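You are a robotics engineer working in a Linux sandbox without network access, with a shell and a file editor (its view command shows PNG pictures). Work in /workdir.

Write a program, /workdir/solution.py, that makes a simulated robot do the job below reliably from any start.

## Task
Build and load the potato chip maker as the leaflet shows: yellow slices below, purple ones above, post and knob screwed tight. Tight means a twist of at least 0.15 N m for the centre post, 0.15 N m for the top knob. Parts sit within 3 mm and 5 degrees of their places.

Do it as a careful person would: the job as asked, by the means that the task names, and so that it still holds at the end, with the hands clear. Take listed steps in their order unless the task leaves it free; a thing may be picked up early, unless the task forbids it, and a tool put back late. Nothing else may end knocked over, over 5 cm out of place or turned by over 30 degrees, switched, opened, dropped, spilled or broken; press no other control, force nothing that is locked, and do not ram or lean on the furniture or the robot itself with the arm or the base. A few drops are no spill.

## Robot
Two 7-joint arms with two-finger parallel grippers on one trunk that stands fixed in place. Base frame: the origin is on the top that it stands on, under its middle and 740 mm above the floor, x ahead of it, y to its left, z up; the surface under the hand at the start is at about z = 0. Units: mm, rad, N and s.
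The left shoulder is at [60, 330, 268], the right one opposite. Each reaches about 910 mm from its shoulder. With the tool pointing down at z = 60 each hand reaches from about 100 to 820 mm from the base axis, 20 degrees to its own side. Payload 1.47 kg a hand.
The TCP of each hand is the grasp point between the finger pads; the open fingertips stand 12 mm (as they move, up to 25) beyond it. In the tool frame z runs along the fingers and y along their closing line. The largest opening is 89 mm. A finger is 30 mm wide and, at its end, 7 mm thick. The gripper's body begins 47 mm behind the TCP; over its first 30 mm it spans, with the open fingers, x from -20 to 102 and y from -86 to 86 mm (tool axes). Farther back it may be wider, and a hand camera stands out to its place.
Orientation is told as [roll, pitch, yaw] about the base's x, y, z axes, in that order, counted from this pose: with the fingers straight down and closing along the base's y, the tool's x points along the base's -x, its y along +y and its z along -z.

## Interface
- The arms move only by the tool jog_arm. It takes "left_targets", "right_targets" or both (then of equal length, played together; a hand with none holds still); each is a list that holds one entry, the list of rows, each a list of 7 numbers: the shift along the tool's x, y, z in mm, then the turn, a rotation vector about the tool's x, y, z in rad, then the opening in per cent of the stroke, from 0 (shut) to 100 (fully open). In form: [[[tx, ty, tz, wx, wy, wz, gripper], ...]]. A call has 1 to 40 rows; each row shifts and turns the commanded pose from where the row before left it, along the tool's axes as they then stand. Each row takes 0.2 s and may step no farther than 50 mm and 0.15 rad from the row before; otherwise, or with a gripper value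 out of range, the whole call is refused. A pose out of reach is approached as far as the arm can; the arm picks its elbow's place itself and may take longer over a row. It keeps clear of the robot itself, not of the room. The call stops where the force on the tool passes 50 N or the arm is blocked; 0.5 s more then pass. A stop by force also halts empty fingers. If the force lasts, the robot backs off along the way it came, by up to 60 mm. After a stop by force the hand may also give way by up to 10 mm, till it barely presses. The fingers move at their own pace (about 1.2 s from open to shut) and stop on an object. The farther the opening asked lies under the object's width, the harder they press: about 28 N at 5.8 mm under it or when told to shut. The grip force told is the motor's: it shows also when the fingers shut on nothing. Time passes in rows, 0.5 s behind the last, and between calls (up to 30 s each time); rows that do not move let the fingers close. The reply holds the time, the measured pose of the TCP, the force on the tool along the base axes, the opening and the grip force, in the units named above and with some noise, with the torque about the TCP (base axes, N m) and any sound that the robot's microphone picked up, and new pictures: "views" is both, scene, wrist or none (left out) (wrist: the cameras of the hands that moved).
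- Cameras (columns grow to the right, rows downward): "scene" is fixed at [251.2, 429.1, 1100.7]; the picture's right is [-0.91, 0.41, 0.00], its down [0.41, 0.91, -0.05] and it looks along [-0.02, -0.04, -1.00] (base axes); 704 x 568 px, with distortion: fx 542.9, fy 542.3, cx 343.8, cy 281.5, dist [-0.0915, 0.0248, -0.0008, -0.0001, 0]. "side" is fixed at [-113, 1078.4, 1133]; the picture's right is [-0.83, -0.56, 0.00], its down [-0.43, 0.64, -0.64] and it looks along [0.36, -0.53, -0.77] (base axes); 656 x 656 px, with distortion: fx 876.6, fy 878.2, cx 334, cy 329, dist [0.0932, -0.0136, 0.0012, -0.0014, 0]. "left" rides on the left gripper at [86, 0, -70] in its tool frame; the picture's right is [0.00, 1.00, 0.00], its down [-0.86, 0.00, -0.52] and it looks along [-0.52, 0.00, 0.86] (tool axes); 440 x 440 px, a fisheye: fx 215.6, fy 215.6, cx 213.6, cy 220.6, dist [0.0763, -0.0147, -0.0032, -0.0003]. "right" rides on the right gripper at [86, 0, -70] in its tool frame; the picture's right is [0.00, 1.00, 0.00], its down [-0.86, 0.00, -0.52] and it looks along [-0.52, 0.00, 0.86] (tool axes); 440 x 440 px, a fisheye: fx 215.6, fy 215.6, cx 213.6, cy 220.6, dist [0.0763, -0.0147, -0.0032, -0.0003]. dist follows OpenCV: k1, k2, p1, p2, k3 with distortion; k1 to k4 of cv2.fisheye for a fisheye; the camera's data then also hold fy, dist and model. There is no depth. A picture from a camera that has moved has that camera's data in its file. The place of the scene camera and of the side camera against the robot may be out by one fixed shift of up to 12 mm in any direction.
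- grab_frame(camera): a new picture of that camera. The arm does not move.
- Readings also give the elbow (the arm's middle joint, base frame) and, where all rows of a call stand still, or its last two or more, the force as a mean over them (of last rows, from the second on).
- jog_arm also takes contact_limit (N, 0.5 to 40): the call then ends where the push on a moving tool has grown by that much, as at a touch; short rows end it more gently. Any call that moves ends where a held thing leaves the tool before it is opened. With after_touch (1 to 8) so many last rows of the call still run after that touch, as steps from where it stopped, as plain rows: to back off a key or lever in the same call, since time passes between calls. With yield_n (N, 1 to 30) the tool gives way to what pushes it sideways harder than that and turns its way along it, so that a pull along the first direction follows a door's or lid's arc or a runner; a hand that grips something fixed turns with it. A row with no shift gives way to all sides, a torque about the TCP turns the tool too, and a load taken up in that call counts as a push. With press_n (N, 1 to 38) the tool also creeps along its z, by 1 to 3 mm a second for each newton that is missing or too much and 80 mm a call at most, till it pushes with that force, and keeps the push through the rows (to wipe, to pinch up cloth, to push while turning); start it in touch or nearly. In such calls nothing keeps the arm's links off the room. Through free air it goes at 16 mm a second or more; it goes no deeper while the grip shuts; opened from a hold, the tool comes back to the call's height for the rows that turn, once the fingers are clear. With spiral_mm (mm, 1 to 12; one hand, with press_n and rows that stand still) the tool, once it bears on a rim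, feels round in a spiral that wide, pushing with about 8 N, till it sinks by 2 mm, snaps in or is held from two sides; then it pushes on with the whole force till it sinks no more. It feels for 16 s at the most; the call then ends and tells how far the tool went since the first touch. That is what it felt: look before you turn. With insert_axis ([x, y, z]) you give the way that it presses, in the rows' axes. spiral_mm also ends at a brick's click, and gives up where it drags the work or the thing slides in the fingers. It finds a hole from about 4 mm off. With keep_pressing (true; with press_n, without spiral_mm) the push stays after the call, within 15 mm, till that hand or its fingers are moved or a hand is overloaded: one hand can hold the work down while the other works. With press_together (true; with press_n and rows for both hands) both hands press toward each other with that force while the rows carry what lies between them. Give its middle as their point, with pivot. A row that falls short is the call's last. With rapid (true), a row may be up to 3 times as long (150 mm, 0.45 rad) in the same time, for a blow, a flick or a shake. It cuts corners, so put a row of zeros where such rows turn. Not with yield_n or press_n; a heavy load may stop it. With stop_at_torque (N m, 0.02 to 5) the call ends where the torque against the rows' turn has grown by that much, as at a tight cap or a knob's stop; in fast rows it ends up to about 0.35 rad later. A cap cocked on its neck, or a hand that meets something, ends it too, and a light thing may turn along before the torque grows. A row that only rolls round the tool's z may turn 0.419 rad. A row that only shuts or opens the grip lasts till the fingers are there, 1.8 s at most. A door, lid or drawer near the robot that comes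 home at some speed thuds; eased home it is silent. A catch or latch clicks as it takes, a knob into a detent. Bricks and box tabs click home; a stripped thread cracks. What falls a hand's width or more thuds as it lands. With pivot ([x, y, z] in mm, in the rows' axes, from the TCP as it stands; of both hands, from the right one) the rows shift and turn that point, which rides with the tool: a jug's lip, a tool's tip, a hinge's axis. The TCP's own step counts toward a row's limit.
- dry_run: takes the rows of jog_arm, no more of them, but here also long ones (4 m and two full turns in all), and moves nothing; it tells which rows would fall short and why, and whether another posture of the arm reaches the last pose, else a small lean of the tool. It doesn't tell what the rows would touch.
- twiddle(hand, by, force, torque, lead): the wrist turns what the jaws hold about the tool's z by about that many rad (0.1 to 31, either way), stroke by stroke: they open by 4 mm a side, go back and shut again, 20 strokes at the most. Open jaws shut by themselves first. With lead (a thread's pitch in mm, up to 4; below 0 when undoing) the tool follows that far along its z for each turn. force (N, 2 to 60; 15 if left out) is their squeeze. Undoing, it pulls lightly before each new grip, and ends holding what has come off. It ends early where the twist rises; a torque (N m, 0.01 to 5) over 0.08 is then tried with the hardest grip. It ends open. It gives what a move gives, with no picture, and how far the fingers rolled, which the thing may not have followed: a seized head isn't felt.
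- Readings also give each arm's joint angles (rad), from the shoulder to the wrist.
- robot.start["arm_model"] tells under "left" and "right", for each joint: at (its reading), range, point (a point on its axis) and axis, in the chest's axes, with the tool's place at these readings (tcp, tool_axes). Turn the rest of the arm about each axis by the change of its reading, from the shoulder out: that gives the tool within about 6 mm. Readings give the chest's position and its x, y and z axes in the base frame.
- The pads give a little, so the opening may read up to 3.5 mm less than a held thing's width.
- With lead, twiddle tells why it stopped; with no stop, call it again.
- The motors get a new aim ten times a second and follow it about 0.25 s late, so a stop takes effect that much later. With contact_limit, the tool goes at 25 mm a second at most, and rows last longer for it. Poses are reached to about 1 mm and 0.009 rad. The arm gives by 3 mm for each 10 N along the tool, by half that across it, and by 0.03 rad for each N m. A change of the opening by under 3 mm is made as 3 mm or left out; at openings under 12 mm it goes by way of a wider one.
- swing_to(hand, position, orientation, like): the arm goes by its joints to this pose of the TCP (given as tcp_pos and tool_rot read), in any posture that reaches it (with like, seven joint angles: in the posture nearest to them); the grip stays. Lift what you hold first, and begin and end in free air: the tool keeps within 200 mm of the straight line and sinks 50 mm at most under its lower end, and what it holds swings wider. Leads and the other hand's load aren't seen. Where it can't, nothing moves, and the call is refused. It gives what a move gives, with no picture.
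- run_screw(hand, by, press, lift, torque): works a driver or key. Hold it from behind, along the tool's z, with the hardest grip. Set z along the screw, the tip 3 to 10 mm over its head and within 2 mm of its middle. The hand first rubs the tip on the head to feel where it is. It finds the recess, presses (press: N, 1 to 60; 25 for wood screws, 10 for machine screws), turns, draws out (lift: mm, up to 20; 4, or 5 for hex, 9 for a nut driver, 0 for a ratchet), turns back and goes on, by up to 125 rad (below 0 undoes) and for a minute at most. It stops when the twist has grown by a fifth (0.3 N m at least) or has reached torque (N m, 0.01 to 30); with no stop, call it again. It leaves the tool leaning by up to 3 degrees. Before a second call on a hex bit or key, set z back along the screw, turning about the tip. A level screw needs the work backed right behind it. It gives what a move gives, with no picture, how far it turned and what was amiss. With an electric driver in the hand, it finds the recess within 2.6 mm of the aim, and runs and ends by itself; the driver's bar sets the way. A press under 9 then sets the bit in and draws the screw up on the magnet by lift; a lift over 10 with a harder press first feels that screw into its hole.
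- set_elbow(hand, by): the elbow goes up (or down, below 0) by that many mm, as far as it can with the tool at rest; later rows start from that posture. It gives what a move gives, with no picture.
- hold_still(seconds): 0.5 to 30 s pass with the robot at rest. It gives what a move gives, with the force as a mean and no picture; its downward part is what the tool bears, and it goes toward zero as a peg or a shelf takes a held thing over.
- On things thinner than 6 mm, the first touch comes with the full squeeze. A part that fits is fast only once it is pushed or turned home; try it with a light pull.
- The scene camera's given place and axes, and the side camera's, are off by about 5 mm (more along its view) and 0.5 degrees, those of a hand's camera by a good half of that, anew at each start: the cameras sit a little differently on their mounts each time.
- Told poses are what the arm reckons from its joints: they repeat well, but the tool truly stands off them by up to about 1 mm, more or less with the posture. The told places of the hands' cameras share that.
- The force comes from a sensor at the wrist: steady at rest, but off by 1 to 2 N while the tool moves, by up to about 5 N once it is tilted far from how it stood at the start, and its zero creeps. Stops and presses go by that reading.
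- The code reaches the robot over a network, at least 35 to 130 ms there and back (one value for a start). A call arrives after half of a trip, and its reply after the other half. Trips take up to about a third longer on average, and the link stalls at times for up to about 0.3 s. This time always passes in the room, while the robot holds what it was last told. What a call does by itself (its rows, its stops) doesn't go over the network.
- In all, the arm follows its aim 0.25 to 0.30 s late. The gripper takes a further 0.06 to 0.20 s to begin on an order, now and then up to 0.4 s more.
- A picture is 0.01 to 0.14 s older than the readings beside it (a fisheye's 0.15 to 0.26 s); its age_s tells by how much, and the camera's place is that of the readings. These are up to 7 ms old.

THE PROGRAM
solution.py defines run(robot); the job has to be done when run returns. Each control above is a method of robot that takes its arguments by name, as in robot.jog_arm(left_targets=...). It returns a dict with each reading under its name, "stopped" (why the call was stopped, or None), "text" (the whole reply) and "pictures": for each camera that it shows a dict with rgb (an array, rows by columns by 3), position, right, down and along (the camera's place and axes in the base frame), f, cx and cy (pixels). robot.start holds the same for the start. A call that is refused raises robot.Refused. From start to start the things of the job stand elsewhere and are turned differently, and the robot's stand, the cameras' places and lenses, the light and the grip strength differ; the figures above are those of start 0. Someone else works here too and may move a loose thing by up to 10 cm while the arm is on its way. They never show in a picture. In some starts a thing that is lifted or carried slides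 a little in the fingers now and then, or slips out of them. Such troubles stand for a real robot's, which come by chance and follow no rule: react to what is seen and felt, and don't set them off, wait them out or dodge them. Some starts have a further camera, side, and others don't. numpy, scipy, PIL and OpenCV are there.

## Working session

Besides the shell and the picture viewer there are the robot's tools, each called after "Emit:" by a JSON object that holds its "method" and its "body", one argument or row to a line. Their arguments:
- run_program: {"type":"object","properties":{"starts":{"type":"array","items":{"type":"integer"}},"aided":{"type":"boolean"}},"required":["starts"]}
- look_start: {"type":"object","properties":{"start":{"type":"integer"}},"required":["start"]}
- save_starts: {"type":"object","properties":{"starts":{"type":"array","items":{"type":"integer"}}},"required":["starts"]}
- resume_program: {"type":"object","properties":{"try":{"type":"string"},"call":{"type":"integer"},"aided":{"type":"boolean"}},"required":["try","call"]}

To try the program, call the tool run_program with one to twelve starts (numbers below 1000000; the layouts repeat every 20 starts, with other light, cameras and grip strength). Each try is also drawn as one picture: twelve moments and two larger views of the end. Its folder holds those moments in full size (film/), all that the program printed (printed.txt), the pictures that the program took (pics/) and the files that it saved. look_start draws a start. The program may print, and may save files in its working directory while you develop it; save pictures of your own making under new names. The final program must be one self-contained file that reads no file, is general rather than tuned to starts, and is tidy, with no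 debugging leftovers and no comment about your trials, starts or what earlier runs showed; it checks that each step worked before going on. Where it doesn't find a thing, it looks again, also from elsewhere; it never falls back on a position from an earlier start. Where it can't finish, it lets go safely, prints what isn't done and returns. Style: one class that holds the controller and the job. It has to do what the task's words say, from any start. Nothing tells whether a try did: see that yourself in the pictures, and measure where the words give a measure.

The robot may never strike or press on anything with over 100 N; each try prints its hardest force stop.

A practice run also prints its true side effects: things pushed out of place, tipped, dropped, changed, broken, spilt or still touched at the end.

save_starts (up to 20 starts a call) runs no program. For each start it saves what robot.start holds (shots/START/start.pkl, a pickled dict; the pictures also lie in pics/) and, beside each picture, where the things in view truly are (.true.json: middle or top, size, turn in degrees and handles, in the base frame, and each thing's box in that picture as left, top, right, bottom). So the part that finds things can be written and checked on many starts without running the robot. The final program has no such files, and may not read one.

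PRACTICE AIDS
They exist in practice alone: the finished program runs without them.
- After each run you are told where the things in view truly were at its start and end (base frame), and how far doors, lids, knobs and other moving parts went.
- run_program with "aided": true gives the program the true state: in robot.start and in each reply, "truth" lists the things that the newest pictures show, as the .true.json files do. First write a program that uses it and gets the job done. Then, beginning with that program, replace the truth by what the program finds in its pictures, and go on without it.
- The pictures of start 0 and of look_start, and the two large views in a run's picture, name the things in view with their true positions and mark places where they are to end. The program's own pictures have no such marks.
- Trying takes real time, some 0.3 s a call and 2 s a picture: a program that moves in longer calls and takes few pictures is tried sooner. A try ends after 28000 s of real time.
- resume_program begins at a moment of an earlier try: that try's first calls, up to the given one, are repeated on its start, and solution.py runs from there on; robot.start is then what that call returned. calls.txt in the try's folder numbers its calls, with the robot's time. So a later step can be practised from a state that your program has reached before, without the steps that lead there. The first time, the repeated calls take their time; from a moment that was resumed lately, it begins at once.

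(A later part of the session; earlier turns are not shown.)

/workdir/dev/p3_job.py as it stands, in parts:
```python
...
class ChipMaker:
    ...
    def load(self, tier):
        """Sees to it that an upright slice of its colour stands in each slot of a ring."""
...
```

```bash
cd /workdir && sed -n 1,40p solution.py && sed -n 691,720p solution.py && sed -n 1040,1082p solution.py && sed -n 1422,1669p solution.py
```

```text
"""Builds and loads the potato chip maker in the order of its leaflet.

Ring onto the dish's stud, six yellow slices, centre post, second ring, knob, six
purple slices. Things are located by fitting their outlines to the hand cameras'
pictures, and each camera is calibrated on the fingers that it sees. A pose is a
pair (position, rotation matrix) in the base frame. Units: mm, rad, N and N m.
"""
import itertools
from collections import Counter, namedtuple
from contextlib import suppress
from functools import partial
from types import SimpleNamespace

import cv2
import numpy as np
from scipy.spatial.transform import Rotation

# The parts. Heights count from a part's foot; a slice's pose is that of its middle.
DISH_R, DISH_RIM, DISH_FLOOR = 95.0, 19.7, 10.0
STUD_R, STUD_H = 4.0, 31.0
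RING_R, PLATE_H, HUB_R, HUB_H, BORE_R = 76.0, 3.0, 15.0, 18.0, 4.5
SLOT_AT, SLOT_H, DRAIN_AT, DRAIN_R = 50.0, 16.0, 55.0, 3.8
POST_R, POST_H, KNOB_R, KNOB_H = 13.3, 58.0, 13.8, 27.0
SLICE_R, SLICE_T = 22.0, 3.0
RACK_HALF, RACK_H, RACK_SLICE_Z = (78.7, 133.0), 18.5, 28.0
COLOURS = ("yellow", "purple")
SIXTH = np.pi / 3

# The robot.
HANDS = ("left", "right")
OTHER = {"left": "right", "right": "left"}
SHOULDER = {"left": np.array([60.0, 330.0, 268.0]), "right": np.array([60.0, -330.0, 268.0])}
STROKE, FINGER_HALF = 88.8, 15.0
PADS = np.array([0.0, 0.0, 15.0])
CAMERA = np.array([100.0, 0.0, -70.0])
PALM = [(x, y, -60) for x in (-20, 40, 102) for y in (-86, 0, 86)]
UP = np.array([0.0, 0.0, 1.0])
DOWN = np.diag([-1.0, 1.0, -1.0])


# ---------------------------------------------------------------- the job

RING_Z = (DISH_FLOOR, DISH_FLOOR + HUB_H + POST_H)
SEAT_Z = {"post": RING_Z[0] + HUB_H, "knob": RING_Z[1] + HUB_H}
PITCH = {"post": 3.0, "knob": 1.25}
THREAD = {"post": 9.0, "knob": 7.5}
TIGHT = 0.22
KNOB_AIM = 0.6    # how far the knob is aimed beyond the upper ring's middle, as the camera sees it
KNOB_DRAG = 0.05  # how far the knob takes the upper ring along as it is tightened

TRAVEL_Z = 200.0
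MEETING = np.array([380.0, 180.0, 310.0])
HOME = {"left": (np.array([270.0, 330.0, 250.0]), tool_axes(-np.pi / 2)),
        "right": (np.array([440.0, -330.0, 270.0]), tool_axes(np.pi / 2))}
TUCKED = {hand: (np.array([270.0, SHOULDER[hand][1], 280.0]), HOME[hand][1]) for hand in HANDS}
LOOKOUTS = np.arange(-480.0, 481, 160)  # along the worktop, from the dish
ALL_ROUND = np.arange(12) * SIXTH / 2
NUDGES = [np.zeros(3), *(1.3 * heading(np.array([0, 3, 1, 4, 2, 5]) * SIXTH)), *(2.5 * heading(ALL_ROUND[1::2]))]

# How things are held from above. The fingertips go beyond the height "at" of the thing,
# where there is room for that; leans (degrees) are tried where an upright tool cannot reach.
Grip = namedtuple("Grip", "width opening at beyond room hover turns leans")
LEANS = (0, -7, 7, -14, 14, -20, 20)
SLICE_GRIP = Grip(SLICE_T, 18.0, 0.0, -4.0, 7.0, 45.0, (0, np.pi), (0, -10, 10, -20, 20, 30, 40))
GRIPS = {"ring": Grip(2 * HUB_R, 34.5, 13.0, 5.0, 7.5, 50.0, ALL_ROUND[1::2], LEANS),
         "post": Grip(2 * POST_R, 46.0, 45.0, 12.0, 12.0, 80.0, ALL_ROUND, LEANS),
         "knob": Grip(2 * KNOB_R, 44.0, 15.0, 11.0, 11.0, 50.0, ALL_ROUND, LEANS),
         "yellow": SLICE_GRIP, "purple": SLICE_GRIP}


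            if not fits:
                raise RuntimeError(f"the {kind} is not where it was")
            seen = min(fits, key=lambda one: flat(one.pose[0] - before[0]))
            if kind == "rack" and seen.pose[1][:, 0] @ before[1][:, 0] < 0:
                seen.pose = spun(seen.pose, np.pi)
        self.known[kind] = seen.pose
        return flat(seen.pose[0] - before[0]) < 8 and np.linalg.norm(turn_between(before[1], seen.pose[1])) < 0.1

    def on_axis(self, height, yaw=0.0):
        """An upright pose on the dish's axis."""
        return upright(at_height(self.place("dish")[0], height), yaw)

    def slot(self, tier, k):
        return compose(self.on_axis(RING_Z[tier], self.rings[tier]), RING_SLOTS[k])

    def see_ring(self, view):
        """Refines where the dish is, and how the uppermost ring on it is turned."""
        tier = len(self.rings) - 1
        seen = fit_ring(view, self.on_axis(RING_Z[tier], self.rings[tier]), [3, 3, 0.3, 0.002, 0.002, 0.05],
                        hub=tier >= len(self.gaps), filled=self.filled[tier], colour=COLOURS[tier])
        if seen.match < 0.4:
            del self.known["dish"]
            raise RuntimeError("the ring is not where it was put")
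        self.known["dish"] = upright(at_height(seen.pose[0], 0))
        self.rings[tier] = bearing(seen.pose[1][:, 0])

    def survey_ring(self, tier):
        """Sees which slots of a ring are filled; gives those whose slices lean."""
        view = self.overlook(self.on_axis(RING_Z[tier] + 135)[0], 75)
        self.see_ring(view)
        leans = {k: slice_lean(view, self.slot(tier, k), COLOURS[tier]) for k in range(6)}
        self.filled[tier] = {k for k, lean in leans.items() if lean is not None}
        return [k for k in self.filled[tier] if abs(leans[k]) > 0.05]

    def survey_rack(self):
        """Sees which slice stands in which slot of the rack."""
        self.stock = {}
        for _ in range(2):
            view = self.overlook(at_height(self.place("rack")[0], TRAVEL_Z), -20, ("left",))
            if self.confirm([view], "rack"):
                break
        self.stock = slices_in(view, self.known["rack"])

    # ------------------------------------------------------------ assembling

    def hover(self, height, yaws):
        """Brings the held part above a height on the dish's axis and looks at both; gives the yaw that it took."""
        hand = self.held.hand
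        tools = [self.carrying(self.on_axis(height + 23, yaw)) for yaw in yaws]
        index = self.easiest(tools, (hand,))[1]
        self.go(hand, tools[index])
        view = self.look(hand)
        self.inspect_hold(view)
        if self.held.kind == "knob":
            self.see_ring(view)
        elif not self.confirm([view], "dish"):
            raise RuntimeError("the dish was moved")
        return yaws[index]

    def touch_tip(self, tip, yaws):
        """Feels for a stud's tip with the held part's foot, beside its bore; gives the tool's height there."""
        held, yaw = self.held, self.hover(tip, yaws)
        beside = compose(self.carrying(self.on_axis(tip, yaw)), upright([0, 8, 0]))
        self.move(held.hand, raised(beside, 20))
        slid = self.lower(held.hand, raised(beside, -8), 4, 1.5) - 8
        height = self.tool(held.hand)[0][2]
        self.rise(held.hand, 15)
        if slid < -6:
            raise RuntimeError(f"the stud is not felt under the {held.kind}")
        if abs(slid) > 2.5:
            held.pose = compose(invert(beside), raised(compose(beside, held.pose), -slid))
        return height

    def slip_on(self, tier, yaws, depth):
        """Lowers the held part over a tier's stud, and lets go once it is felt to have sunk by about that depth."""
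        hand, tip = self.held.hand, RING_Z[tier] + STUD_H
        height = self.touch_tip(tip, yaws) - depth
        for nudge in NUDGES:
            yaw = self.hover(tip, yaws)
            position, axes = self.carrying(compose(self.on_axis(tip, yaw), upright(nudge)))
            seat = at_height(position - KNOB_AIM * (self.held.kind == "knob") * axes[:, 0], height), axes
            self.settle(hand, raised(seat, depth + 3))
            left = self.lower(hand, raised(seat, -3), 4, max(depth / 12, 1)) - 3
            if left < min(depth / 4, 2.5):
                self.let_go()
                return yaw
            self.rise(hand, max(depth - left, 0) + 10)
        raise RuntimeError(f"the {self.held.kind} does not go onto its stud")

    def put_ring(self, tier):
        """Puts a ring on its stud; the upper one with its slots above those of the lower one."""
        if len(self.rings) == tier:
            yaw = self.rings[0] + KNOB_DRAG if tier else bearing(self.on_axis(0)[0] - SHOULDER["left"]) + SIXTH / 2
            self.fetch("ring", self.on_axis(RING_Z[tier], yaw))
            self.rings.append(self.slip_on(tier, yaw + np.arange(6) * SIXTH, STUD_H))
        self.survey_ring(tier)
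        if tier and abs(wrap(self.rings[1] - self.rings[0] - KNOB_DRAG, SIXTH)) > 0.035 and self.tries < 4:
            self.known["ring"] = self.on_axis(RING_Z[1], self.rings.pop())
            raise RuntimeError("the upper ring has turned on its stud")

    def slot_grasps(self, tier, k):
        return grasps(COLOURS[tier], self.slot(tier, k), SLICE_GRIP.leans[:5])

    def reach_slot(self, hand, tier, k):
        """Goes above a ring's slot and looks; gives the view and the grasp of a slice in that slot."""
        index = self.easiest(self.slot_grasps(tier, k), (hand,))[1]
        self.go(hand, raised(self.slot_grasps(tier, k)[index], 50))
        view = self.look(hand)
        self.see_ring(view)
        return view, self.slot_grasps(tier, k)[index]

    def put_slice(self, tier):
        """Stands the held slice in an empty slot, on the side of its arm if that goes."""
        hand = self.held.hand
        empty = sorted(set(range(6)) - self.filled[tier], key=lambda k: flat(self.slot(tier, k)[0] - SHOULDER[hand]))
        empty = [k for k in empty if np.isfinite(self.strain(hand, self.slot_grasps(tier, k)).min())]
        if not empty:  # a slice is round, so its free side may count as the top for the other hand
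            self.held.pose = compose(self.held.pose, (np.zeros(3), DOWN))
            raise RuntimeError(f"the {hand} hand does not reach an empty slot")
        k = empty[self.tries // 2 % len(empty)]
        view, grasp = self.reach_slot(hand, tier, k)
        tool = self.tool(hand)
        middle = held_middle(view, tool, apply(tool, self.held.pose[0]), COLOURS[tier])
        seat = self.slot(tier, k)[0] - grasp[1] @ apply(invert(tool), middle), grasp[1]
        self.settle(hand, raised(seat, 17))
        left = self.lower(hand, seat, 3, 2.0)
        if left > min(6 + self.tries, 10):
            raise RuntimeError("the slice did not go into its slot")
        self.let_go()
        self.filled[tier].add(k)

    def straighten(self, tier, k):
        """Pinches a slice that leans in its slot upright."""
        hand = "left"
        self.opening[hand] = SLICE_GRIP.opening
        grasp = raised(self.reach_slot(hand, tier, k)[1], 4)
        self.settle(hand, raised(grasp, 22))
        if self.feel(hand, grasp, 3) < 3:
            self.settle(hand, grasp)
            self.set_fingers(hand, 0.0)
            self.set_fingers(hand, SLICE_GRIP.opening)
        self.rise(hand, 50)

    def load(self, tier):
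        """Sees to it that an upright slice of its colour stands in each slot of a ring."""
        colour, leaning = COLOURS[tier], []
        if not self.held:
            leaning = self.survey_ring(tier)
        if not self.held and len(self.filled[tier]) < 6:
            self.survey_rack()
        while empty := 6 - len(self.filled[tier]):
            stocked = list(self.stock.values()).count(colour)
            if self.held:
                self.hand_over()
                self.put_slice(tier)
                if empty == 1:
                    leaning = self.survey_full(tier)
            elif stocked >= empty or stocked and self.tries in (3, 5, 7):  # the others may hem a fallen one in
                self.take_slice(colour)
            else:
                self.pick_up(colour, *self.find_stray(colour))
        for _ in range(3):
            for k in leaning:
                self.straighten(tier, k)
            leaning = leaning and self.survey_full(tier)

    def survey_full(self, tier):
        leaning = self.survey_ring(tier)
        if len(self.filled[tier]) < 6:
            raise RuntimeError(f"a {COLOURS[tier]} slice is not in its slot")
        return leaning

    def see_on_thread(self, hand, kind):
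        """From above: where the foot of the post or knob is on the dish's axis."""
        view = self.look(hand)
        if not self.confirm([view], "dish"):
            raise RuntimeError("the dish was moved")
        seen = best(fit([view], solid_outline(kind), self.on_axis(SEAT_Z[kind] + gap), [0.3, 0.3, 3, 0.005, 0.005, 0])
                    for gap in (0, THREAD[kind]))
        if seen.match < 0.5:
            if seen.match < 0.15 + 0.2 * self.tries and self.gaps[kind] == THREAD[kind]:
                del self.gaps[kind]
                self.lost[kind] = seen.pose[0]
            raise RuntimeError(f"the {kind} is not on its thread")
        return seen.pose[0]

    def straddle(self, hand, kind, yaw):
        """Puts the open fingers round the post or knob; gives its foot, seen close up from two sides."""
        def grasp(foot, turn):
            return raised(grasps(kind, upright(foot, turn))[0], 3)

        self.opening[hand] = GRIPS[kind].opening
        self.go(hand, grasp(self.on_axis(SEAT_Z[kind] + GRIPS[kind].hover + 6)[0], yaw - np.pi / 2))
        foot = at_height(self.see_on_thread(hand, kind), SEAT_Z[kind] + self.gaps[kind])
        if self.feel(hand, grasp(foot, yaw - np.pi / 2), 5) > 2.5:
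            raise RuntimeError(f"the fingers met something on their way round the {kind}")
        for turn in (yaw - np.pi / 2, yaw):
            self.move(hand, grasp(foot, turn))
            seen = fit([self.look(hand)], solid_outline(kind), upright(foot, turn), [2, 2, 2, 0, 0, 0])
            across = heading(turn + np.pi / 2)
            foot = foot + across * (across @ (seen.pose[0] - foot))
        return foot

    def screw_on(self, kind):
        """Sets the post or knob on its thread, and turns it until two grips running find it tight."""
        if kind not in self.gaps:
            self.fetch(kind, self.on_axis(SEAT_Z[kind]))
            self.slip_on(len(self.gaps), ALL_ROUND, STUD_H - HUB_H - THREAD[kind])
            self.gaps[kind] = THREAD[kind]
        hand, _ = self.easiest(grasps(kind, self.on_axis(SEAT_Z[kind]), (0,)))
        yaw = bearing(self.on_axis(0)[0] - SHOULDER[hand]) - np.pi / 2
        middle, stops = self.straddle(hand, kind, yaw), 0
        for _ in range(24):
            self.settle(hand, grasps(kind, upright(at_height(middle, SEAT_Z[kind] + self.gaps[kind]), yaw))[0])
            self.set_fingers(hand, 0.0)
            if not self.holds(hand, GRIPS[kind].width):
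                raise RuntimeError(f"the fingers missed the {kind}")
            # Near the seat: slowly, and pressing harder, so that the dish does not turn along.
            near, before = stops or self.gaps[kind] < PITCH[kind] * 0.75, self.tool(hand)
            rolls = [0] * 4 + [0.025 if stops else 0.055] * 36 if near else [np.pi / 20] * 20
            stopped = self.jog(hand, np.outer(rolls, np.eye(6)[5]), press_n=9 if near else 3, stop_at_torque=TIGHT)
            rolled = wrap(turn_between(before[1], self.tool(hand)[1])[2] - 2) + 2
            middle = (apply(before, PADS) + apply(self.tool(hand), PADS)) / 2
            self.gaps[kind] = max(self.gaps[kind] - PITCH[kind] * rolled / (2 * np.pi), 0.0)
            self.set_fingers(hand, GRIPS[kind].width + 10)
            stops = stops + 1 if stopped and "torque" in stopped else 0
            if stops == 2:
                break
            self.jog(hand, [[0, 0, -8, 0, 0, 0]] + [[0, 0, 0, 0, 0, -rolled / 8]] * 8)
        self.rise(hand, GRIPS[kind].hover)
        self.gaps[kind] = max(self.see_on_thread(hand, kind)[2] - SEAT_Z[kind], 0.0)
        if stops < 2 or self.gaps[kind] > 2.6:
            raise RuntimeError(f"the {kind} is not tight on its seat")

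    # ------------------------------------------------------------ the whole job

    def back_off(self):
        """After a setback: frees the fingers that carry nothing, and draws the hands back."""
        for hand in HANDS:
            tool, carries = self.tool(hand), self.held and self.held.hand == hand
            if not carries and self.opening[hand] < self.width(hand) - 1:
                self.set_fingers(hand, self.width(hand) + 8)
            if tool[0][2] < TRAVEL_Z - 5:
                self.rise(hand, 50)
            elif not carries and slant(-tool[1][:, 2]) > 0.5 and np.linalg.norm(tool[0] - MEETING) < 80:
                self.move(hand, backed(tool, 80), 20.0)
            elif len(self.barred[hand]) > 1 and hand not in self.parked:
                self.travel(hand, HOME[hand])

    def attempt(self, step, *arguments):
        """Tries a step until it works or keeps failing without progress; tells whether it worked."""
        self.failures.clear()
        while True:
            try:
                step(*arguments)
                return True
            except (RuntimeError, self.robot.Refused) as trouble:
                print(f"Setback: {trouble}.")
                with suppress(RuntimeError, self.robot.Refused):
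                    self.back_off()
                self.failures[sum(map(len, self.filled))] += 1
                if self.tries > 8:
                    return False

    def plan(self):
        return [("calibrating the left camera", self.calibrate, "left"),
                ("calibrating the right camera", self.calibrate, "right"),
                ("putting the lower ring on", self.put_ring, 0),
                ("loading the yellow slices", self.load, 0),
                ("screwing the centre post tight", self.screw_on, "post"),
                ("checking the yellow slices", self.load, 0),
                ("putting the upper ring on", self.put_ring, 1),
                ("screwing the top knob tight", self.screw_on, "knob"),
                ("loading the purple slices", self.load, 1)]

    def run(self):
        """Does the steps in their order; ends with empty hands clear of the work, whatever happens."""
        steps = self.plan()
        try:
            while steps and self.attempt(*steps[0][1:]):
                steps.pop(0)
        finally:
            self.attempt(self.put_back)
            for hand in HANDS:
                self.attempt(self.park, hand)
            if steps:
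                print(f"Not done: {', '.join(name for name, _, _ in steps)}.")


def run(robot):
    ChipMaker(robot).run()
```

```bash
cd /workdir && ls runs/074_start816 | head -30; cat runs/074_start816/printed.txt | tail -30; sed -n 535,590p runs/074_start816/calls.txt | cut -c1-260; cat dev/final.py; cat dev/mk.sh; cat dev/drag.py; cat dev/strokes.py
```

```text
calls.txt
film
film.png
pics
printed.txt
solution.py
Setback: the yellow slice slipped out of the fingers.
Setback: the yellow slice slipped out of the fingers.
Setback: the yellow slice slipped out of the fingers.
Setback: the knob is not where it was.
Setback: the purple slice slipped out of the fingers.
Setback: the purple slice slipped out of the fingers.
535 823.1 s jog_arm
536 823.9 s jog_arm
537 825.4 s jog_arm
538 830.1 s jog_arm
539 831.5 s jog_arm
540 833.9 s jog_arm
541 834.8 s jog_arm
542 836.2 s jog_arm
543 840.8 s jog_arm
544 842.0 s jog_arm
545 844.4 s jog_arm
546 845.2 s jog_arm
547 846.1 s jog_arm
548 847.5 s jog_arm
549 852.1 s jog_arm
550 854.0 s jog_arm
551 856.4 s jog_arm
552 857.2 s jog_arm
553 858.6 s jog_arm
554 863.3 s jog_arm
555 865.1 s jog_arm
556 867.5 s jog_arm
557 868.4 s jog_arm
558 869.2 s jog_arm
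559 870.0 s jog_arm
560 870.9 s jog_arm
561 872.4 s jog_arm
562 881.0 s jog_arm
563 882.6 s jog_arm
564 885.0 s jog_arm
565 885.9 s jog_arm
566 886.7 s jog_arm
567 888.3 s jog_arm
568 895.4 s jog_arm
569 896.9 s jog_arm
570 899.4 s jog_arm
571 900.2 s jog_arm
572 901.6 s jog_arm
573 905.0 s jog_arm
574 906.4 s jog_arm
575 907.8 s jog_arm
576 908.6 s jog_arm
577 910.0 s jog_arm
578 912.0 s swing_to
579 912.9 s jog_arm
580 915.0 s swing_to
581 915.8 s jog_arm
582 918.4 s swing_to
583 920.9 s jog_arm
584 921.7 s jog_arm
585 923.0 s jog_arm
586 923.8 s jog_arm
587 924.6 s jog_arm
588 925.4 s jog_arm
589 927.6 s jog_arm
590 929.2 s jog_arm
# builds the final solution.py: no log lines, no wrapper
import re,py_compile
t=''.join(open('/workdir/dev/'+f).read() for f in ('p1_head.py','p2_vis.py','p3_job.py'))
t=t.replace('    def log(self, *words):\n        pass\n\n','')
t=''.join(l for l in t.splitlines(True) if not l.strip().startswith('self.log('))
t=re.sub(r'\n+(# -{60,} \w)',r'\n\n\n\1',t)
assert 'self.log' not in t and max(map(len,t.splitlines()))<=120
open('/workdir/solution.py','w').write(t); py_compile.compile('/workdir/solution.py',doraise=True); print(len(t.splitlines()),'lines')
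#!/bin/sh
cd /workdir/dev; cat p1_head.py p2_vis.py p3_job.py p4_dev.py $1 > ../solution.py; python3 -m py_compile ../solution.py
import re,glob,sys
w=lambda a:(a+30)%60-30
for pat in sys.argv[1:]:
  o=[]
  for run in sorted(glob.glob(f'/workdir/runs/{pat}_*')):
    L=open(run+'/log.txt').read()
    if 'STEP load 1' not in L: continue
    f=lambda t,s:[float(x) for x in re.findall(r'see ring %d \[.*?\] (\S+)'%t,s)]
    a,b=L.split('STEP screw_on knob',1); b,c=b.split('STEP load 1',1); lo=f(0,a)[-1]
    o.append('%s: %.1f %.1f %.1f (%s)'%(run[-3:],w(f(1,a)[-1]-lo),w(f(1,b)[-1]-lo),w(f(1,c)[0]-lo),re.findall(r'stroke (\S+)',b)[-1]))
  print(' | '.join(o))
import re,glob,sys
for run in sorted(glob.glob(f'/workdir/runs/{sys.argv[1]}_*')):
    L=open(run+'/log.txt').read(); out=[]
    for part in re.split(r'STEP ',L):
        if part.startswith('screw_on'):
            r=[float(x) for x in re.findall(r'stroke (-?[\d.]+)',part)]
            out.append('%s %.1f n%d last %s stands %s'%(part.split()[1],sum(r),len(r),r[-3:],[round(float(x.split()[2]),1) for x in re.findall(r'stands \[(.*?)\]',part)]))
    print(run.split('/')[-1],*out,sep=' | ')
```

```bash
cd /workdir && cat dev/p4_dev.py && cat dev/_res.py && cat dev/_r714.py && cat dev/_k2.py && python3 dev/drag.py 068 069 070 071 2>&1 | cut -c1-900; python3 dev/strokes.py 071 | cut -c1-260; ls start0/pics
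```

```text
# ---- development wrapper (not part of the final program)
import pickle, time, traceback, json
class Spy:
    def __init__(s, robot):
        s.r = robot; s.start = robot.start; s.Refused = robot.Refused; s.n = 0; s.f = open('log.txt', 'w', buffering=1); s.t = 0; s.npic = 0; s.watch = None; s.tr = {}
    def __getattr__(s, name):
        def call(**k):
            s.n += 1
            try: d = getattr(s.r, name)(**k)
            except s.Refused as e:
                print(f'[{s.n}] REFUSED', name, e, file=s.f); raise
            s.t = d.get('time', s.t)
            extra = {a: b for a, b in d.items() if not a.startswith(('left', 'right', 'chest', 'stopped ', 'stops so', 'head')) and a not in ('text', 'pictures', 'time', 'truth', 'taken') and b}
            if extra: print(f'[{s.n} {s.t}]   {name}', str(extra).replace('''; the commanded pose now lies on the row's line, as far along as the tool got''', '')[:300], file=s.f)
            if d.get('pictures'):
                e = dict(d); e['pictures'] = {c: dict(p, rgb=cv2.imencode('.png', p['rgb'])[1]) for c, p in d['pictures'].items()}
                pickle.dump(e, open(f'c{s.n:03d}.pkl', 'wb'))
                for t in d.get('truth') or []:
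                    key = (t['name'], tuple(t['centre']), t.get('yaw'))
                    if False:
                        s.tr[key] = 1; print('      truth', t['name'], t['centre'], t.get('yaw'), t.get('tilt'), file=s.f)
            if s.watch: s.watch(s, name, k, d)
            return d
        return call
def run(robot):
    spy = Spy(robot); np.set_printoptions(suppress=True, precision=2, linewidth=250)
    def log(self, *w):
        if str(w[0]) in ('STEP','slice down'): pickle.dump({k: v for k, v in self.__dict__.items() if k not in ('robot', 'state') and not callable(v)}, open(f's{spy.n:03d}.pkl', 'wb'))
        print(f'[{spy.n} {spy.t}]', *[round(x, 2) if isinstance(x, float) else x for x in w], file=spy.f)
    ChipMaker.log = log
    job = ChipMaker(spy)
    if 'dev_hook' in globals(): dev_hook(job)
    try: job.run()
    except Exception: traceback.print_exc(file=spy.f); print('CRASH', traceback.format_exc()[-300:])
    print('cpu', round(time.process_time()), file=spy.f)

def dev_hook(job):
    import base64
    job.__dict__.update(pickle.loads(base64.b64decode("gASVcgYAAAAAAAB9lCiMB29wZW5pbmeUfZQojARsZWZ0lEdAQkzMzMzMzYwFcmlnaHSURwAAAAAAAAAAdYwFbW91bnSUfZQoaAOMFm51bXB5Ll9jb3JlLm11bHRpYXJyYXmUjAxfcmVjb25zdHJ1Y3SUk5SMBW51bXB5lIwHbmRhcnJheZSTlEsAhZRDAWKUh5RSlChLAUsDhZRoCowFZHR5cGWUk5SMAmY4lImIh5RSlChLA4wBPJROTk5K/////0r/////SwB0lGKJQxhMeehPAERVQACpIjUQcPa/TCmzU5ycUcCUdJRiaAloDEsAhZRoDoeUUpQoSwFLA0sDhpRoFolDSGOMn+STsgE//BC8Z6he679p3yjdepTgvzgFojL7/+8/ODB/+/2wUb9+mJeqk0VeP4oTS+Vqh2G/9mmtgXiU4L8pua44pF7rP5R0lGKGlGgEaAloDEsAhZRoDoeUUpQoSwFLA4WUaBaJQxhwK2dZ7UdWQMDL/cQb4wFAiOvmi74fUsCUdJRiaAloDEsAhZRoDoeUUpQoSwFLA0sDhpRoFolDSBPnJwKl7eE+SKpT13pk67+VeAOv2orgv+1VOVD//+8/UJZl9hLvOr/vLgDefNdGP8TzQbe+g0q/mHBYV9qK4L8+Ovk+emTrP5R0lGKGlHWMBmJhcnJlZJR9lChoA12UaARdlGgJaAxLAIWUaA6HlFKUKEsBSweFlGgWiUM480RKS8N66D9yMIvbr3uSPwAAAAAAAAAArxXwGpH/AUDeN4FWRiEAQM1kB3svSe0/N+x4g+bzAsCUdJRiYXWMBnBhcmtlZJSPlChoA5CMBGhlbGSUjAV0eXBlc5SMD1NpbXBsZU5hbWVzcGFjZZSTlClSlH2UKIwEaGFuZJRoBIwEa2luZJSMBGtub2KUjAV3aWR0aJRHQDuZmZmZmZqMBHBvc2WUaAloDEsAhZRoDoeUUpQoSwFLA4WUaBaJQxiAwhJtiSL7vwAAAAAAABC94ohgvGVjMECUdJRiaAloDEsAhZRoDoeUUpQoSwFLA0sDhpRoFolDSMnZGPWvqGY/scdSVrbt7r/lVJgc5WvQP0S1RPBC/+8/V37jhmfhRr/bjNLwS3aLv/y5UpnW6Io/+J8GqB9s0D/0TzyO++zuP5R0lGKGlIwGb3JpZ2lulGgJaAxLAIWUaA6HlFKUKEsBSwOFlGgWiUMY+oTlxdRlUkDjwxtyRsVdwC8U3cEICT1AlHSUYmgJaAxLAIWUaA6HlFKUKEsBSwNLA4aUaBaJQ0hFIKmQCP/vP5IHIo7duvU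+TVjtR4x1j7+Cyi//z9YnP2szRZSM/++/N3eKArl7hT+I7kmi/XSPv5KAhd+JfIW/ltJwKpX+77+UdJRihpR1YowFa25vd26UfZSMBGRpc2iUaAloDEsAhZRoDoeUUpQoSwFLA4WUaBaJQxie1QI0qmp0QFPfCn7Koj/AAAAAAAAAAACUdJRiaAloDEsAhZRoDoeUUpQoSwFLA0sDhpRoFolDSAAAAAAAAPA/AAAAAAAAAAAAAAAAAAAAAAAAAAAAAAAAAAAAAAAA8D8AAAAAAAAAAAAAAAAAAAAAAAAAAAAAAAAAAAAAAADwP5R0lGKGlHOMBGxvc3SUfZSMCWNsZWFyaW5nc5RdlChoCWgMSwCFlGgOh5RSlChLAUsDhZRoFolDGGQYKB9yX25A39PIRqjZe8CcuRBT1o4SQJR0lGJoCWgMSwCFlGgOh5RSlChLAUsDhZRoFolDGNQeBwg0xXlAaDMgjXtKfMDQBxvm2eEIQJR0lGJoCWgMSwCFlGgOh5RSlChLAUsDhZRoFolDGM0blb820nlAS/70lgI6fMCeAyN4yZkJQJR0lGJoCWgMSwCFlGgOh5RSlChLAUsDhZRoFolDGLiK0Z+lT3dARs8cS4qGdMAeEcYoYyYRQJR0lGJoCWgMSwCFlGgOh5RSlChLAUsDhZRoFolDGCBn2uNRXmlAT+lpwaIJdMAW+0/Hlk4KQJR0lGJljAVzcGVudJRdlIwFc3RvY2uUfZSMBXJpbmdzlF2UKEc/+w7wHFLTgUc/5jCbf8ZnNWWMBmZpbGxlZJRdlCiPlI+UZYwEZ2Fwc5R9lIwEcG9zdJRHAAAAAAAAAABzjAhmYWlsdXJlc5SMC2NvbGxlY3Rpb25zlIwHQ291bnRlcpSTlH2USwBLAnOFlFKUdS4=")))
    plan=job.plan(); i=[f"{p[-2].__name__} {p[-1]}" for p in plan].index("screw_on knob")
    job.plan=lambda: plan[i:i+1]
    if 'dev_more' in globals(): dev_more(job)
def dev_more(job):
    job.barred={h:[] for h in HANDS}

def dev_hook(job):
    job.known['dish']=upright([328,2,0]); job.known['rack']=upright([346,344,0],np.radians(-85)); job.rings=[np.radians(-20),np.radians(-21)]
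    job.filled=[set(range(6)),{0,1,2,3,4}]; job.gaps={'post':0,'knob':0}; job.lost['purple']=np.array([240,374,80.]); job.parked={'left','right'}
    job.clearings=[np.array([386,-322,3.]),np.array([236,-413,3.])]; job.mount=MOUNT
    plan=job.plan(); job.plan=lambda:plan[-1:]
# /workdir/runs/067_start714/pics/000_left.png 0.9886363636363636
# /workdir/runs/067_start714/pics/000_right.png 1.0
MOUNT={"left":(np.array([84.41586552927419, -0.1280285286506455, -70.47923843208713]),np.array([[-0.000270072233019947, -0.8557146519320037, -0.5174479312258177], [0.9999985132631733, -0.0011123674665149959, 0.0013176152938143297], [-0.0017030949568376719, -0.517446806065618, 0.8557136801290832]])),"right":(np.array([86.83984869819983, -0.8942597458706381, -67.4804480894037]),np.array([[0.001987283951702171, -0.8559781722481133, -0.5170081424284104], [0.9999958752943605, 0.0027731785852797013, -0.0007475792937980831], [0.002073667466513422, -0.5170045242696762, 0.8559801526834162]]))}

def dev_hook(job):
    # only the rigid parts; in every second start they sit lower in the fingers than believed
    rng=np.random.default_rng(int(abs(job.robot.start['right_tcp_pos'][2])*10))
    old=job.grab; on=rng.uniform()<SHARE
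    def grab(hand,kind,pose,grasp):
        s=on*rng.uniform(.35,1)*{'ring':4.5,'post':13,'knob':9}.get(kind,0)
        job.log('SLID',kind,s); old(hand,kind,raised(pose,s),raised(grasp,s))
    job.grab=grab
    plan=job.plan(); job.plan=lambda:[p for p in plan if p[1].__name__!='load']
    def straddle(hand,kind,yaw):
        if kind=='knob':
            job.plan_done=True; raise KeyboardInterrupt
        return st(hand,kind,yaw)
    st=job.straddle
SHARE=0.75
Traceback (most recent call last):
  File "/workdir/dev/drag.py", line 9, in <module>
    a,b=L.split('STEP screw_on knob',1); b,c=b.split('STEP load 1',1); lo=f(0,a)[-1]
    ^^^
ValueError: not enough values to unpack (expected 2, got 1)
071_start22 | post 0.0 n0 last [] stands [] | post 19.0 n8 last [1.98, 1.25, 0.0] stands [35.2, 26.8] | knob 0.0 n0 last [] stands [] | knob 0.0 n0 last [] stands [] | knob 0.0 n0 last [] stands [] | knob 0.0 n0 last [] stands [] | knob 0.0 n0 last [] stands [
071_start28 | post 0.0 n0 last [] stands [] | post 19.0 n8 last [1.98, 1.27, 0.01] stands [37.1, 27.9] | knob 0.0 n0 last [] stands [] | knob 37.8 n14 last [1.98, 1.2, 0.02] stands [111.4, 104.6]
071_start33 | post 0.0 n0 last [] stands [] | post 19.0 n8 last [1.97, 1.25, 0.01] stands [36.3, 28.5] | knob 0.0 n0 last [] stands [] | knob 37.9 n14 last [1.98, 1.32, 0.03] stands [111.0, 104.7]
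071_start38 | post 0.0 n0 last [] stands [] | post 18.9 n8 last [1.97, 1.24, 0.02] stands [36.0, 28.8] | knob 0.0 n0 last [] stands [] | knob 0.0 n0 last [] stands [] | knob 0.0 n0 last [] stands [] | knob 37.9 n14 last [1.98, 1.29, 0.02] stands [109.9, 103.7]
071_start45 | post 0.0 n0 last [] stands [] | post 19.0 n8 last [1.97, 1.25, 0.02] stands [37.6, 29.9] | knob 0.0 n0 last [] stands [] | knob 37.8 n14 last [1.98, 1.18, 0.03] stands [111.2, 105.4]
000_left.json
000_left.png
000_right.json
000_right.png
000_scene.json
000_scene.png
000_side.json
000_side.png
```

```bash
cd /workdir && cat > dev/probe.py <<'EOF'
def run(robot):
    s = robot.start
    for k in ('time','left_tcp_pos','left_tool_rot','left_width','right_tcp_pos','right_tool_rot','right_width','left_moment','right_moment','stopped'):
        print(k, s.get(k))
    for cam in ('scene', 'right', 'left'):
        d = robot.grab_frame(camera=cam)
        for t in d.get('truth') or []:
            if 'slice' not in t['name']:
                print(cam, t['name'], t.get('centre'), t.get('yaw'), t.get('tilt'))
EOF
cp dev/probe.py solution.py; cat shots/0/pics/*scene*.true.json 2>/dev/null | head -c 1500; ls shots | head -3
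```

```text
{"time_s": 0.0, "things": [{"name": "drip dish", "centre": [322.0, 311.0, 21.0], "size": [190.0, 190.0, 41.0], "yaw": 58.0, "tilt": 0, "foot_top_z": [0.0, 41.0], "box": [238, 218, 334, 314]}, {"name": "slotted ring", "centre": [239.0, -54.0, 13.0], "size": [152.0, 152.0, 18.0], "yaw": -89.0, "tilt": 0, "foot_top_z": [4.0, 22.0], "box": [216, 53, 290, 125]}, {"name": "yellow potato slice", "centre": [214.0, 578.0, 28.0], "size": [44.0, 3.0, 44.0], "yaw": -93.0, "tilt": 5, "foot_top_z": [4.0, 52.0], "box": [387, 357, 397, 378]}, {"name": "yellow potato slice", "centre": [258.0, 576.0, 28.0], "size": [44.0, 3.0, 44.0], "yaw": -93.0, "tilt": 5, "foot_top_z": [4.0, 52.0], "box": [366, 365, 375, 386]}, {"name": "yellow potato slice", "centre": [302.0, 574.0, 28.0], "size": [44.0, 3.0, 44.0], "yaw": -93.0, "tilt": 5, "foot_top_z": [4.0, 52.0], "box": [346, 373, 354, 394]}, {"name": "yellow potato slice", "centre": [346.0, 571.0, 28.0], "size": [44.0, 3.0, 44.0], "yaw": -93.0, "tilt": 5, "foot_top_z": [4.0, 52.0], "box": [325, 381, 333, 403]}, {"name": "yellow potato slice", "centre": [390.0, 569.0, 28.0], "size": [44.0, 3.0, 44.0], "yaw": -93.0, "tilt": 5, "foot_top_z": [4.0, 52.0], "box": [303, 390, 312, 410]}, {"name": "yellow potato slice", "centre": [434.0, 566.0, 28.0], "size": [44.0, 3.0, 44.0], "yaw": -93.0, "tilt": 5, "foot_top_z": [4.0, 52.0], "box": [282, 397, 292, 419]}, {"name": "slotted ring", "centre": [389.0, 37.0, 13.0], "size": [152.0, 152.0, 18.0], "yaw": -89.0, "t0
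1
10
```

Emit:
{"method": "resume_program", "body": {
  "try": "074_start816",
  "call": 557,
  "aided": true
}}

```text
start 816: the program ran to its end; ended at 869 s after 3 calls; force stops 0; side effects: none; picture: runs/075_start816/film.png
truly, at the start (base frame, mm): drip dish middle [285.0, 307.0, 21.0], turned -11.0 degrees; slotted ring middle [167.0, -130.0, 13.0], turned -88.0 degrees; yellow potato slice middle [179.0, 522.0, 28.0], turned -81.0 degrees; yellow potato slice middle [222.0, 529.0, 28.0], turned -81.0 degrees; yellow potato slice middle [265.0, 536.0, 28.0], turned -81.0 degrees; yellow potato slice middle [309.0, 543.0, 28.0], turned -81.0 degrees; yellow potato slice middle [352.0, 550.0, 28.0], turned -81.0 degrees; yellow potato slice middle [396.0, 557.0, 28.0], turned -81.0 degrees; slotted ring middle [315.0, -36.0, 13.0], turned -88.0 degrees; purple potato slice middle [166.0, 601.0, 28.0], turned -81.0 degrees; purple potato slice middle [209.0, 608.0, 28.0], turned -81.0 degrees; purple potato slice middle [253.0, 615.0, 28.0], turned -81.0 degrees; purple potato slice middle [296.0, 622.0, 28.0], turned -81.0 degrees; purple potato slice middle [340.0, 629.0, 28.0], turned -81.0 degrees; purple potato slice middle [383.0, 636.0, 28.0], turned -81.0 degrees; centre post middle [334.0, -165.0, 49.0], turned 92.0 degrees
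truly, at the end (base frame, mm): drip dish middle [285.0, 307.0, 21.0], turned -11.0 degrees; slotted ring middle [285.0, 308.0, 19.0], turned -96.0 degrees; yellow potato slice middle [331.0, 329.0, 35.0], turned -156.0 degrees; yellow potato slice middle [326.0, 279.0, 35.0], turned 145.0 degrees; yellow potato slice middle [290.0, 359.0, 35.0], turned -96.0 degrees; yellow potato slice middle [237.0, 287.0, 35.0], turned -155.0 degrees; yellow potato slice middle [243.0, 338.0, 35.0], turned 144.0 degrees; yellow potato slice middle [280.0, 258.0, 35.0], turned -96.0 degrees; slotted ring middle [285.0, 307.0, 95.0], turned -33.0 degrees; purple potato slice middle [166.0, 602.0, 28.0], turned -81.0 degrees; purple potato slice middle [209.0, 608.0, 28.0], turned -81.0 degrees; purple potato slice middle [253.0, 615.0, 28.0], turned -81.0 degrees; purple potato slice middle [296.0, 622.0, 28.0], turned -81.0 degrees; purple potato slice middle [340.0, 629.0, 28.0], turned -81.0 degrees; purple potato slice middle [383.0, 636.0, 28.0], turned -81.0 degrees; centre post middle [285.0, 307.0, 73.0], turned 146.0 degrees
time 868.4
left_tcp_pos [284.0, 307.5, 134.4]
left_tool_rot [-0.002, -0.002, -1.674]
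left_width 37.2
right_tcp_pos [270.2, -330.0, 530.2]
right_tool_rot [0.002, 0.0, 1.571]
right_width 17.9
left_moment [-0.05, -0.15, 0.02]
right_moment [-0.06, -0.01, -0.02]
stopped None
scene drip dish [285.0, 307.0, 21.0] -11.0 0
scene slotted ring [285.0, 308.0, 19.0] -96.0 0
scene slotted ring [285.0, 307.0, 95.0] -33.0 0
scene centre post [285.0, 307.0, 73.0] 146.0 0
right drip dish [285.0, 307.0, 21.0] -11.0 0
right slotted ring [285.0, 308.0, 19.0] -96.0 0
right slotted ring [285.0, 307.0, 95.0] -33.0 0
right centre post [285.0, 307.0, 73.0] 146.0 0
left drip dish [285.0, 307.0, 21.0] -11.0 0
left slotted ring [285.0, 308.0, 19.0] -96.0 0
left slotted ring [285.0, 307.0, 95.0] -33.0 0
left centre post [285.0, 307.0, 73.0] 146.0 0
```

```bash
cd /workdir && cmp solution.py dev/probe.py && echo "probe in place"
```

```text
probe in place
```

Emit:
{"method": "resume_program", "body": {
  "try": "074_start816",
  "call": 569,
  "aided": true
}}

```text
start 816: the program ran to its end; ended at 897 s after 3 calls; force stops 0; side effects: none; picture: runs/076_start816/film.png
truly, at the start (base frame, mm): drip dish middle [285.0, 307.0, 21.0], turned -11.0 degrees; slotted ring middle [167.0, -130.0, 13.0], turned -88.0 degrees; yellow potato slice middle [179.0, 522.0, 28.0], turned -81.0 degrees; yellow potato slice middle [222.0, 529.0, 28.0], turned -81.0 degrees; yellow potato slice middle [265.0, 536.0, 28.0], turned -81.0 degrees; yellow potato slice middle [309.0, 543.0, 28.0], turned -81.0 degrees; yellow potato slice middle [352.0, 550.0, 28.0], turned -81.0 degrees; yellow potato slice middle [396.0, 557.0, 28.0], turned -81.0 degrees; slotted ring middle [315.0, -36.0, 13.0], turned -88.0 degrees; purple potato slice middle [166.0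, 601.0, 28.0], turned -81.0 degrees; purple potato slice middle [209.0, 608.0, 28.0], turned -81.0 degrees; purple potato slice middle [253.0, 615.0, 28.0], turned -81.0 degrees; purple potato slice middle [296.0, 622.0, 28.0], turned -81.0 degrees; purple potato slice middle [340.0, 629.0, 28.0], turned -81.0 degrees; purple potato slice middle [383.0, 636.0, 28.0], turned -81.0 degrees; centre post middle [334.0, -165.0, 49.0], turned 92.0 degrees
truly, at the end (base frame, mm): drip dish middle [285.0, 307.0, 21.0], turned -11.0 degrees; slotted ring middle [285.0, 308.0, 19.0], turned -96.0 degrees; yellow potato slice middle [331.0, 329.0, 35.0], turned -156.0 degrees; yellow potato slice middle [326.0, 279.0, 35.0], turned 145.0 degrees; yellow potato slice middle [290.0, 359.0, 35.0], turned -96.0 degrees; yellow potato slice middle [238.0, 287.0, 35.0], turned -155.0 degrees; yellow potato slice middle [243.0, 338.0, 35.0], turned 144.0 degrees; slotted ring middle [284.0, 307.0, 95.0], turned -46.0 degrees; purple potato slice middle [166.0, 602.0, 28.0], turned -81.0 degrees; purple potato slice middle [209.0, 608.0, 28.0], turned -81.0 degrees; purple potato slice middle [253.0, 615.0, 28.0], turned -81.0 degrees; purple potato slice middle [296.0, 622.0, 28.0], turned -81.0 degrees; purple potato slice middle [340.0, 629.0, 28.0], turned -81.0 degrees; purple potato slice middle [383.0, 636.0, 28.0], turned -81.0 degrees; centre post middle [285.0, 307.0, 72.0], turned 142.0 degrees; top knob middle [285.0, 307.0, 118.0], turned 115.0 degrees
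time 896.9
left_tcp_pos [284.2, 307.0, 133.4]
left_tool_rot [0.005, 0.002, -2.972]
left_width 37.2
right_tcp_pos [270.4, -330.1, 530.1]
right_tool_rot [0.002, 0.0, 1.571]
right_width 17.9
left_moment [-0.08, -0.15, 0.02]
right_moment [-0.04, -0.02, -0.01]
stopped None
scene drip dish [285.0, 307.0, 21.0] -11.0 0
scene slotted ring [285.0, 308.0, 19.0] -96.0 0
scene slotted ring [284.0, 307.0, 95.0] -46.0 0
scene centre post [285.0, 307.0, 72.0] 142.0 0
scene top knob [285.0, 307.0, 118.0] 115.0 0
right drip dish [285.0, 307.0, 21.0] -11.0 0
right slotted ring [285.0, 308.0, 19.0] -96.0 0
right slotted ring [284.0, 307.0, 95.0] -46.0 0
right centre post [285.0, 307.0, 72.0] 142.0 0
right top knob [285.0, 307.0, 118.0] 115.0 0
left drip dish [285.0, 307.0, 21.0] -11.0 0
left slotted ring [285.0, 308.0, 19.0] -96.0 0
left slotted ring [284.0, 307.0, 95.0] -46.0 0
left centre post [285.0, 307.0, 72.0] 142.0 0
left top knob [285.0, 307.0, 118.0] 115.0 0
```

Emit:
{"method": "resume_program", "body": {
  "try": "074_start816",
  "call": 574,
  "aided": true
}}

```text
start 816: the program ran to its end; ended at 907 s after 3 calls; force stops 0; side effects: none; picture: runs/077_start816/film.png
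truly, at the start (base frame, mm): drip dish middle [285.0, 307.0, 21.0], turned -11.0 degrees; slotted ring middle [167.0, -130.0, 13.0], turned -88.0 degrees; yellow potato slice middle [179.0, 522.0, 28.0], turned -81.0 degrees; yellow potato slice middle [222.0, 529.0, 28.0], turned -81.0 degrees; yellow potato slice middle [265.0, 536.0, 28.0], turned -81.0 degrees; yellow potato slice middle [309.0, 543.0, 28.0], turned -81.0 degrees; yellow potato slice middle [352.0, 550.0, 28.0], turned -81.0 degrees; yellow potato slice middle [396.0, 557.0, 28.0], turned -81.0 degrees; slotted ring middle [315.0, -36.0, 13.0], turned -88.0 degrees; purple potato slice middle [166.0, 601.0, 28.0], turned -81.0 degrees; purple potato slice middle [209.0, 608.0, 28.0], turned -81.0 degrees; purple potato slice middle [253.0, 615.0, 28.0], turned -81.0 degrees; purple potato slice middle [296.0, 622.0, 28.0], turned -81.0 degrees; purple potato slice middle [340.0, 629.0, 28.0], turned -81.0 degrees; purple potato slice middle [383.0, 636.0, 28.0], turned -81.0 degrees; centre post middle [334.0, -165.0, 49.0], turned 92.0 degrees
truly, at the end (base frame, mm): drip dish middle [285.0, 307.0, 21.0], turned -10.0 degrees; slotted ring middle [285.0, 308.0, 19.0], turned -95.0 degrees; yellow potato slice middle [331.0, 330.0, 35.0], turned -155.0 degrees; yellow potato slice middle [326.0, 280.0, 35.0], turned 145.0 degrees; yellow potato slice middle [289.0, 359.0, 35.0], turned -95.0 degrees; yellow potato slice middle [237.0, 287.0, 35.0], turned -155.0 degrees; yellow potato slice middle [243.0, 338.0, 35.0], turned 144.0 degrees; slotted ring middle [284.0, 307.0, 95.0], turned -46.0 degrees; purple potato slice middle [166.0, 602.0, 28.0], turned -81.0 degrees; purple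 potato slice middle [209.0, 608.0, 28.0], turned -81.0 degrees; purple potato slice middle [253.0, 615.0, 28.0], turned -81.0 degrees; purple potato slice middle [296.0, 622.0, 28.0], turned -81.0 degrees; purple potato slice middle [340.0, 629.0, 28.0], turned -81.0 degrees; purple potato slice middle [383.0, 636.0, 28.0], turned -81.0 degrees; centre post middle [285.0, 307.0, 72.0], turned 143.0 degrees; top knob middle [285.0, 307.0, 118.0], turned 113.0 degrees
time 906.4
left_tcp_pos [284.1, 307.1, 132.5]
left_tool_rot [0.002, -0.005, -1.77]
left_width 37.2
right_tcp_pos [270.4, -330.1, 530.1]
right_tool_rot [0.002, 0.0, 1.571]
right_width 17.9
left_moment [-0.08, -0.11, 0.01]
right_moment [-0.05, -0.02, -0.02]
stopped None
scene drip dish [285.0, 307.0, 21.0] -10.0 0
scene slotted ring [285.0, 308.0, 19.0] -95.0 0
scene slotted ring [284.0, 307.0, 95.0] -46.0 0
scene centre post [285.0, 307.0, 72.0] 143.0 0
scene top knob [285.0, 307.0, 118.0] 113.0 0
right drip dish [285.0, 307.0, 21.0] -10.0 0
right slotted ring [285.0, 308.0, 19.0] -95.0 0
right slotted ring [284.0, 307.0, 95.0] -46.0 0
right centre post [285.0, 307.0, 72.0] 143.0 0
right top knob [285.0, 307.0, 118.0] 113.0 0
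left drip dish [285.0, 307.0, 21.0] -10.0 0
left slotted ring [285.0, 308.0, 19.0] -95.0 0
left slotted ring [284.0, 307.0, 95.0] -46.0 0
left centre post [285.0, 307.0, 72.0] 143.0 0
left top knob [285.0, 307.0, 118.0] 113.0 0
```

```bash
cd /workdir && cp dev/final_v5.py solution.py
```

```text
(no output)
```

```bash
cd /workdir && ls . dev | grep -i -E "leaf|png" | head -40; find . -iname "*leaf*" | head; python3 - <<'EOF'
import json,glob
d=json.load(open(glob.glob('/workdir/shots/0/pics/*scene*.true.json')[0]))
print(d.keys()); print([ (t['name'],t['centre'],t.get('yaw')) for t in d['things'] if 'slice' not in t['name']])
EOF
```

```text
s507.png
./v/leaf.png
./runs/002_start4/leafa1.pkl
./runs/002_start4/leafa2.pkl
./runs/002_start4/leafa0.pkl
./runs/002_start4/leaf0.pkl
./runs/002_start4/leafb1.pkl
./runs/002_start4/leafb0.pkl
dict_keys(['time_s', 'things'])
[('drip dish', [322.0, 311.0, 21.0], 58.0), ('slotted ring', [239.0, -54.0, 13.0], -89.0), ('slotted ring', [389.0, 37.0, 13.0], -89.0), ('centre post', [405.0, -93.0, 49.0], 91.0)]
```

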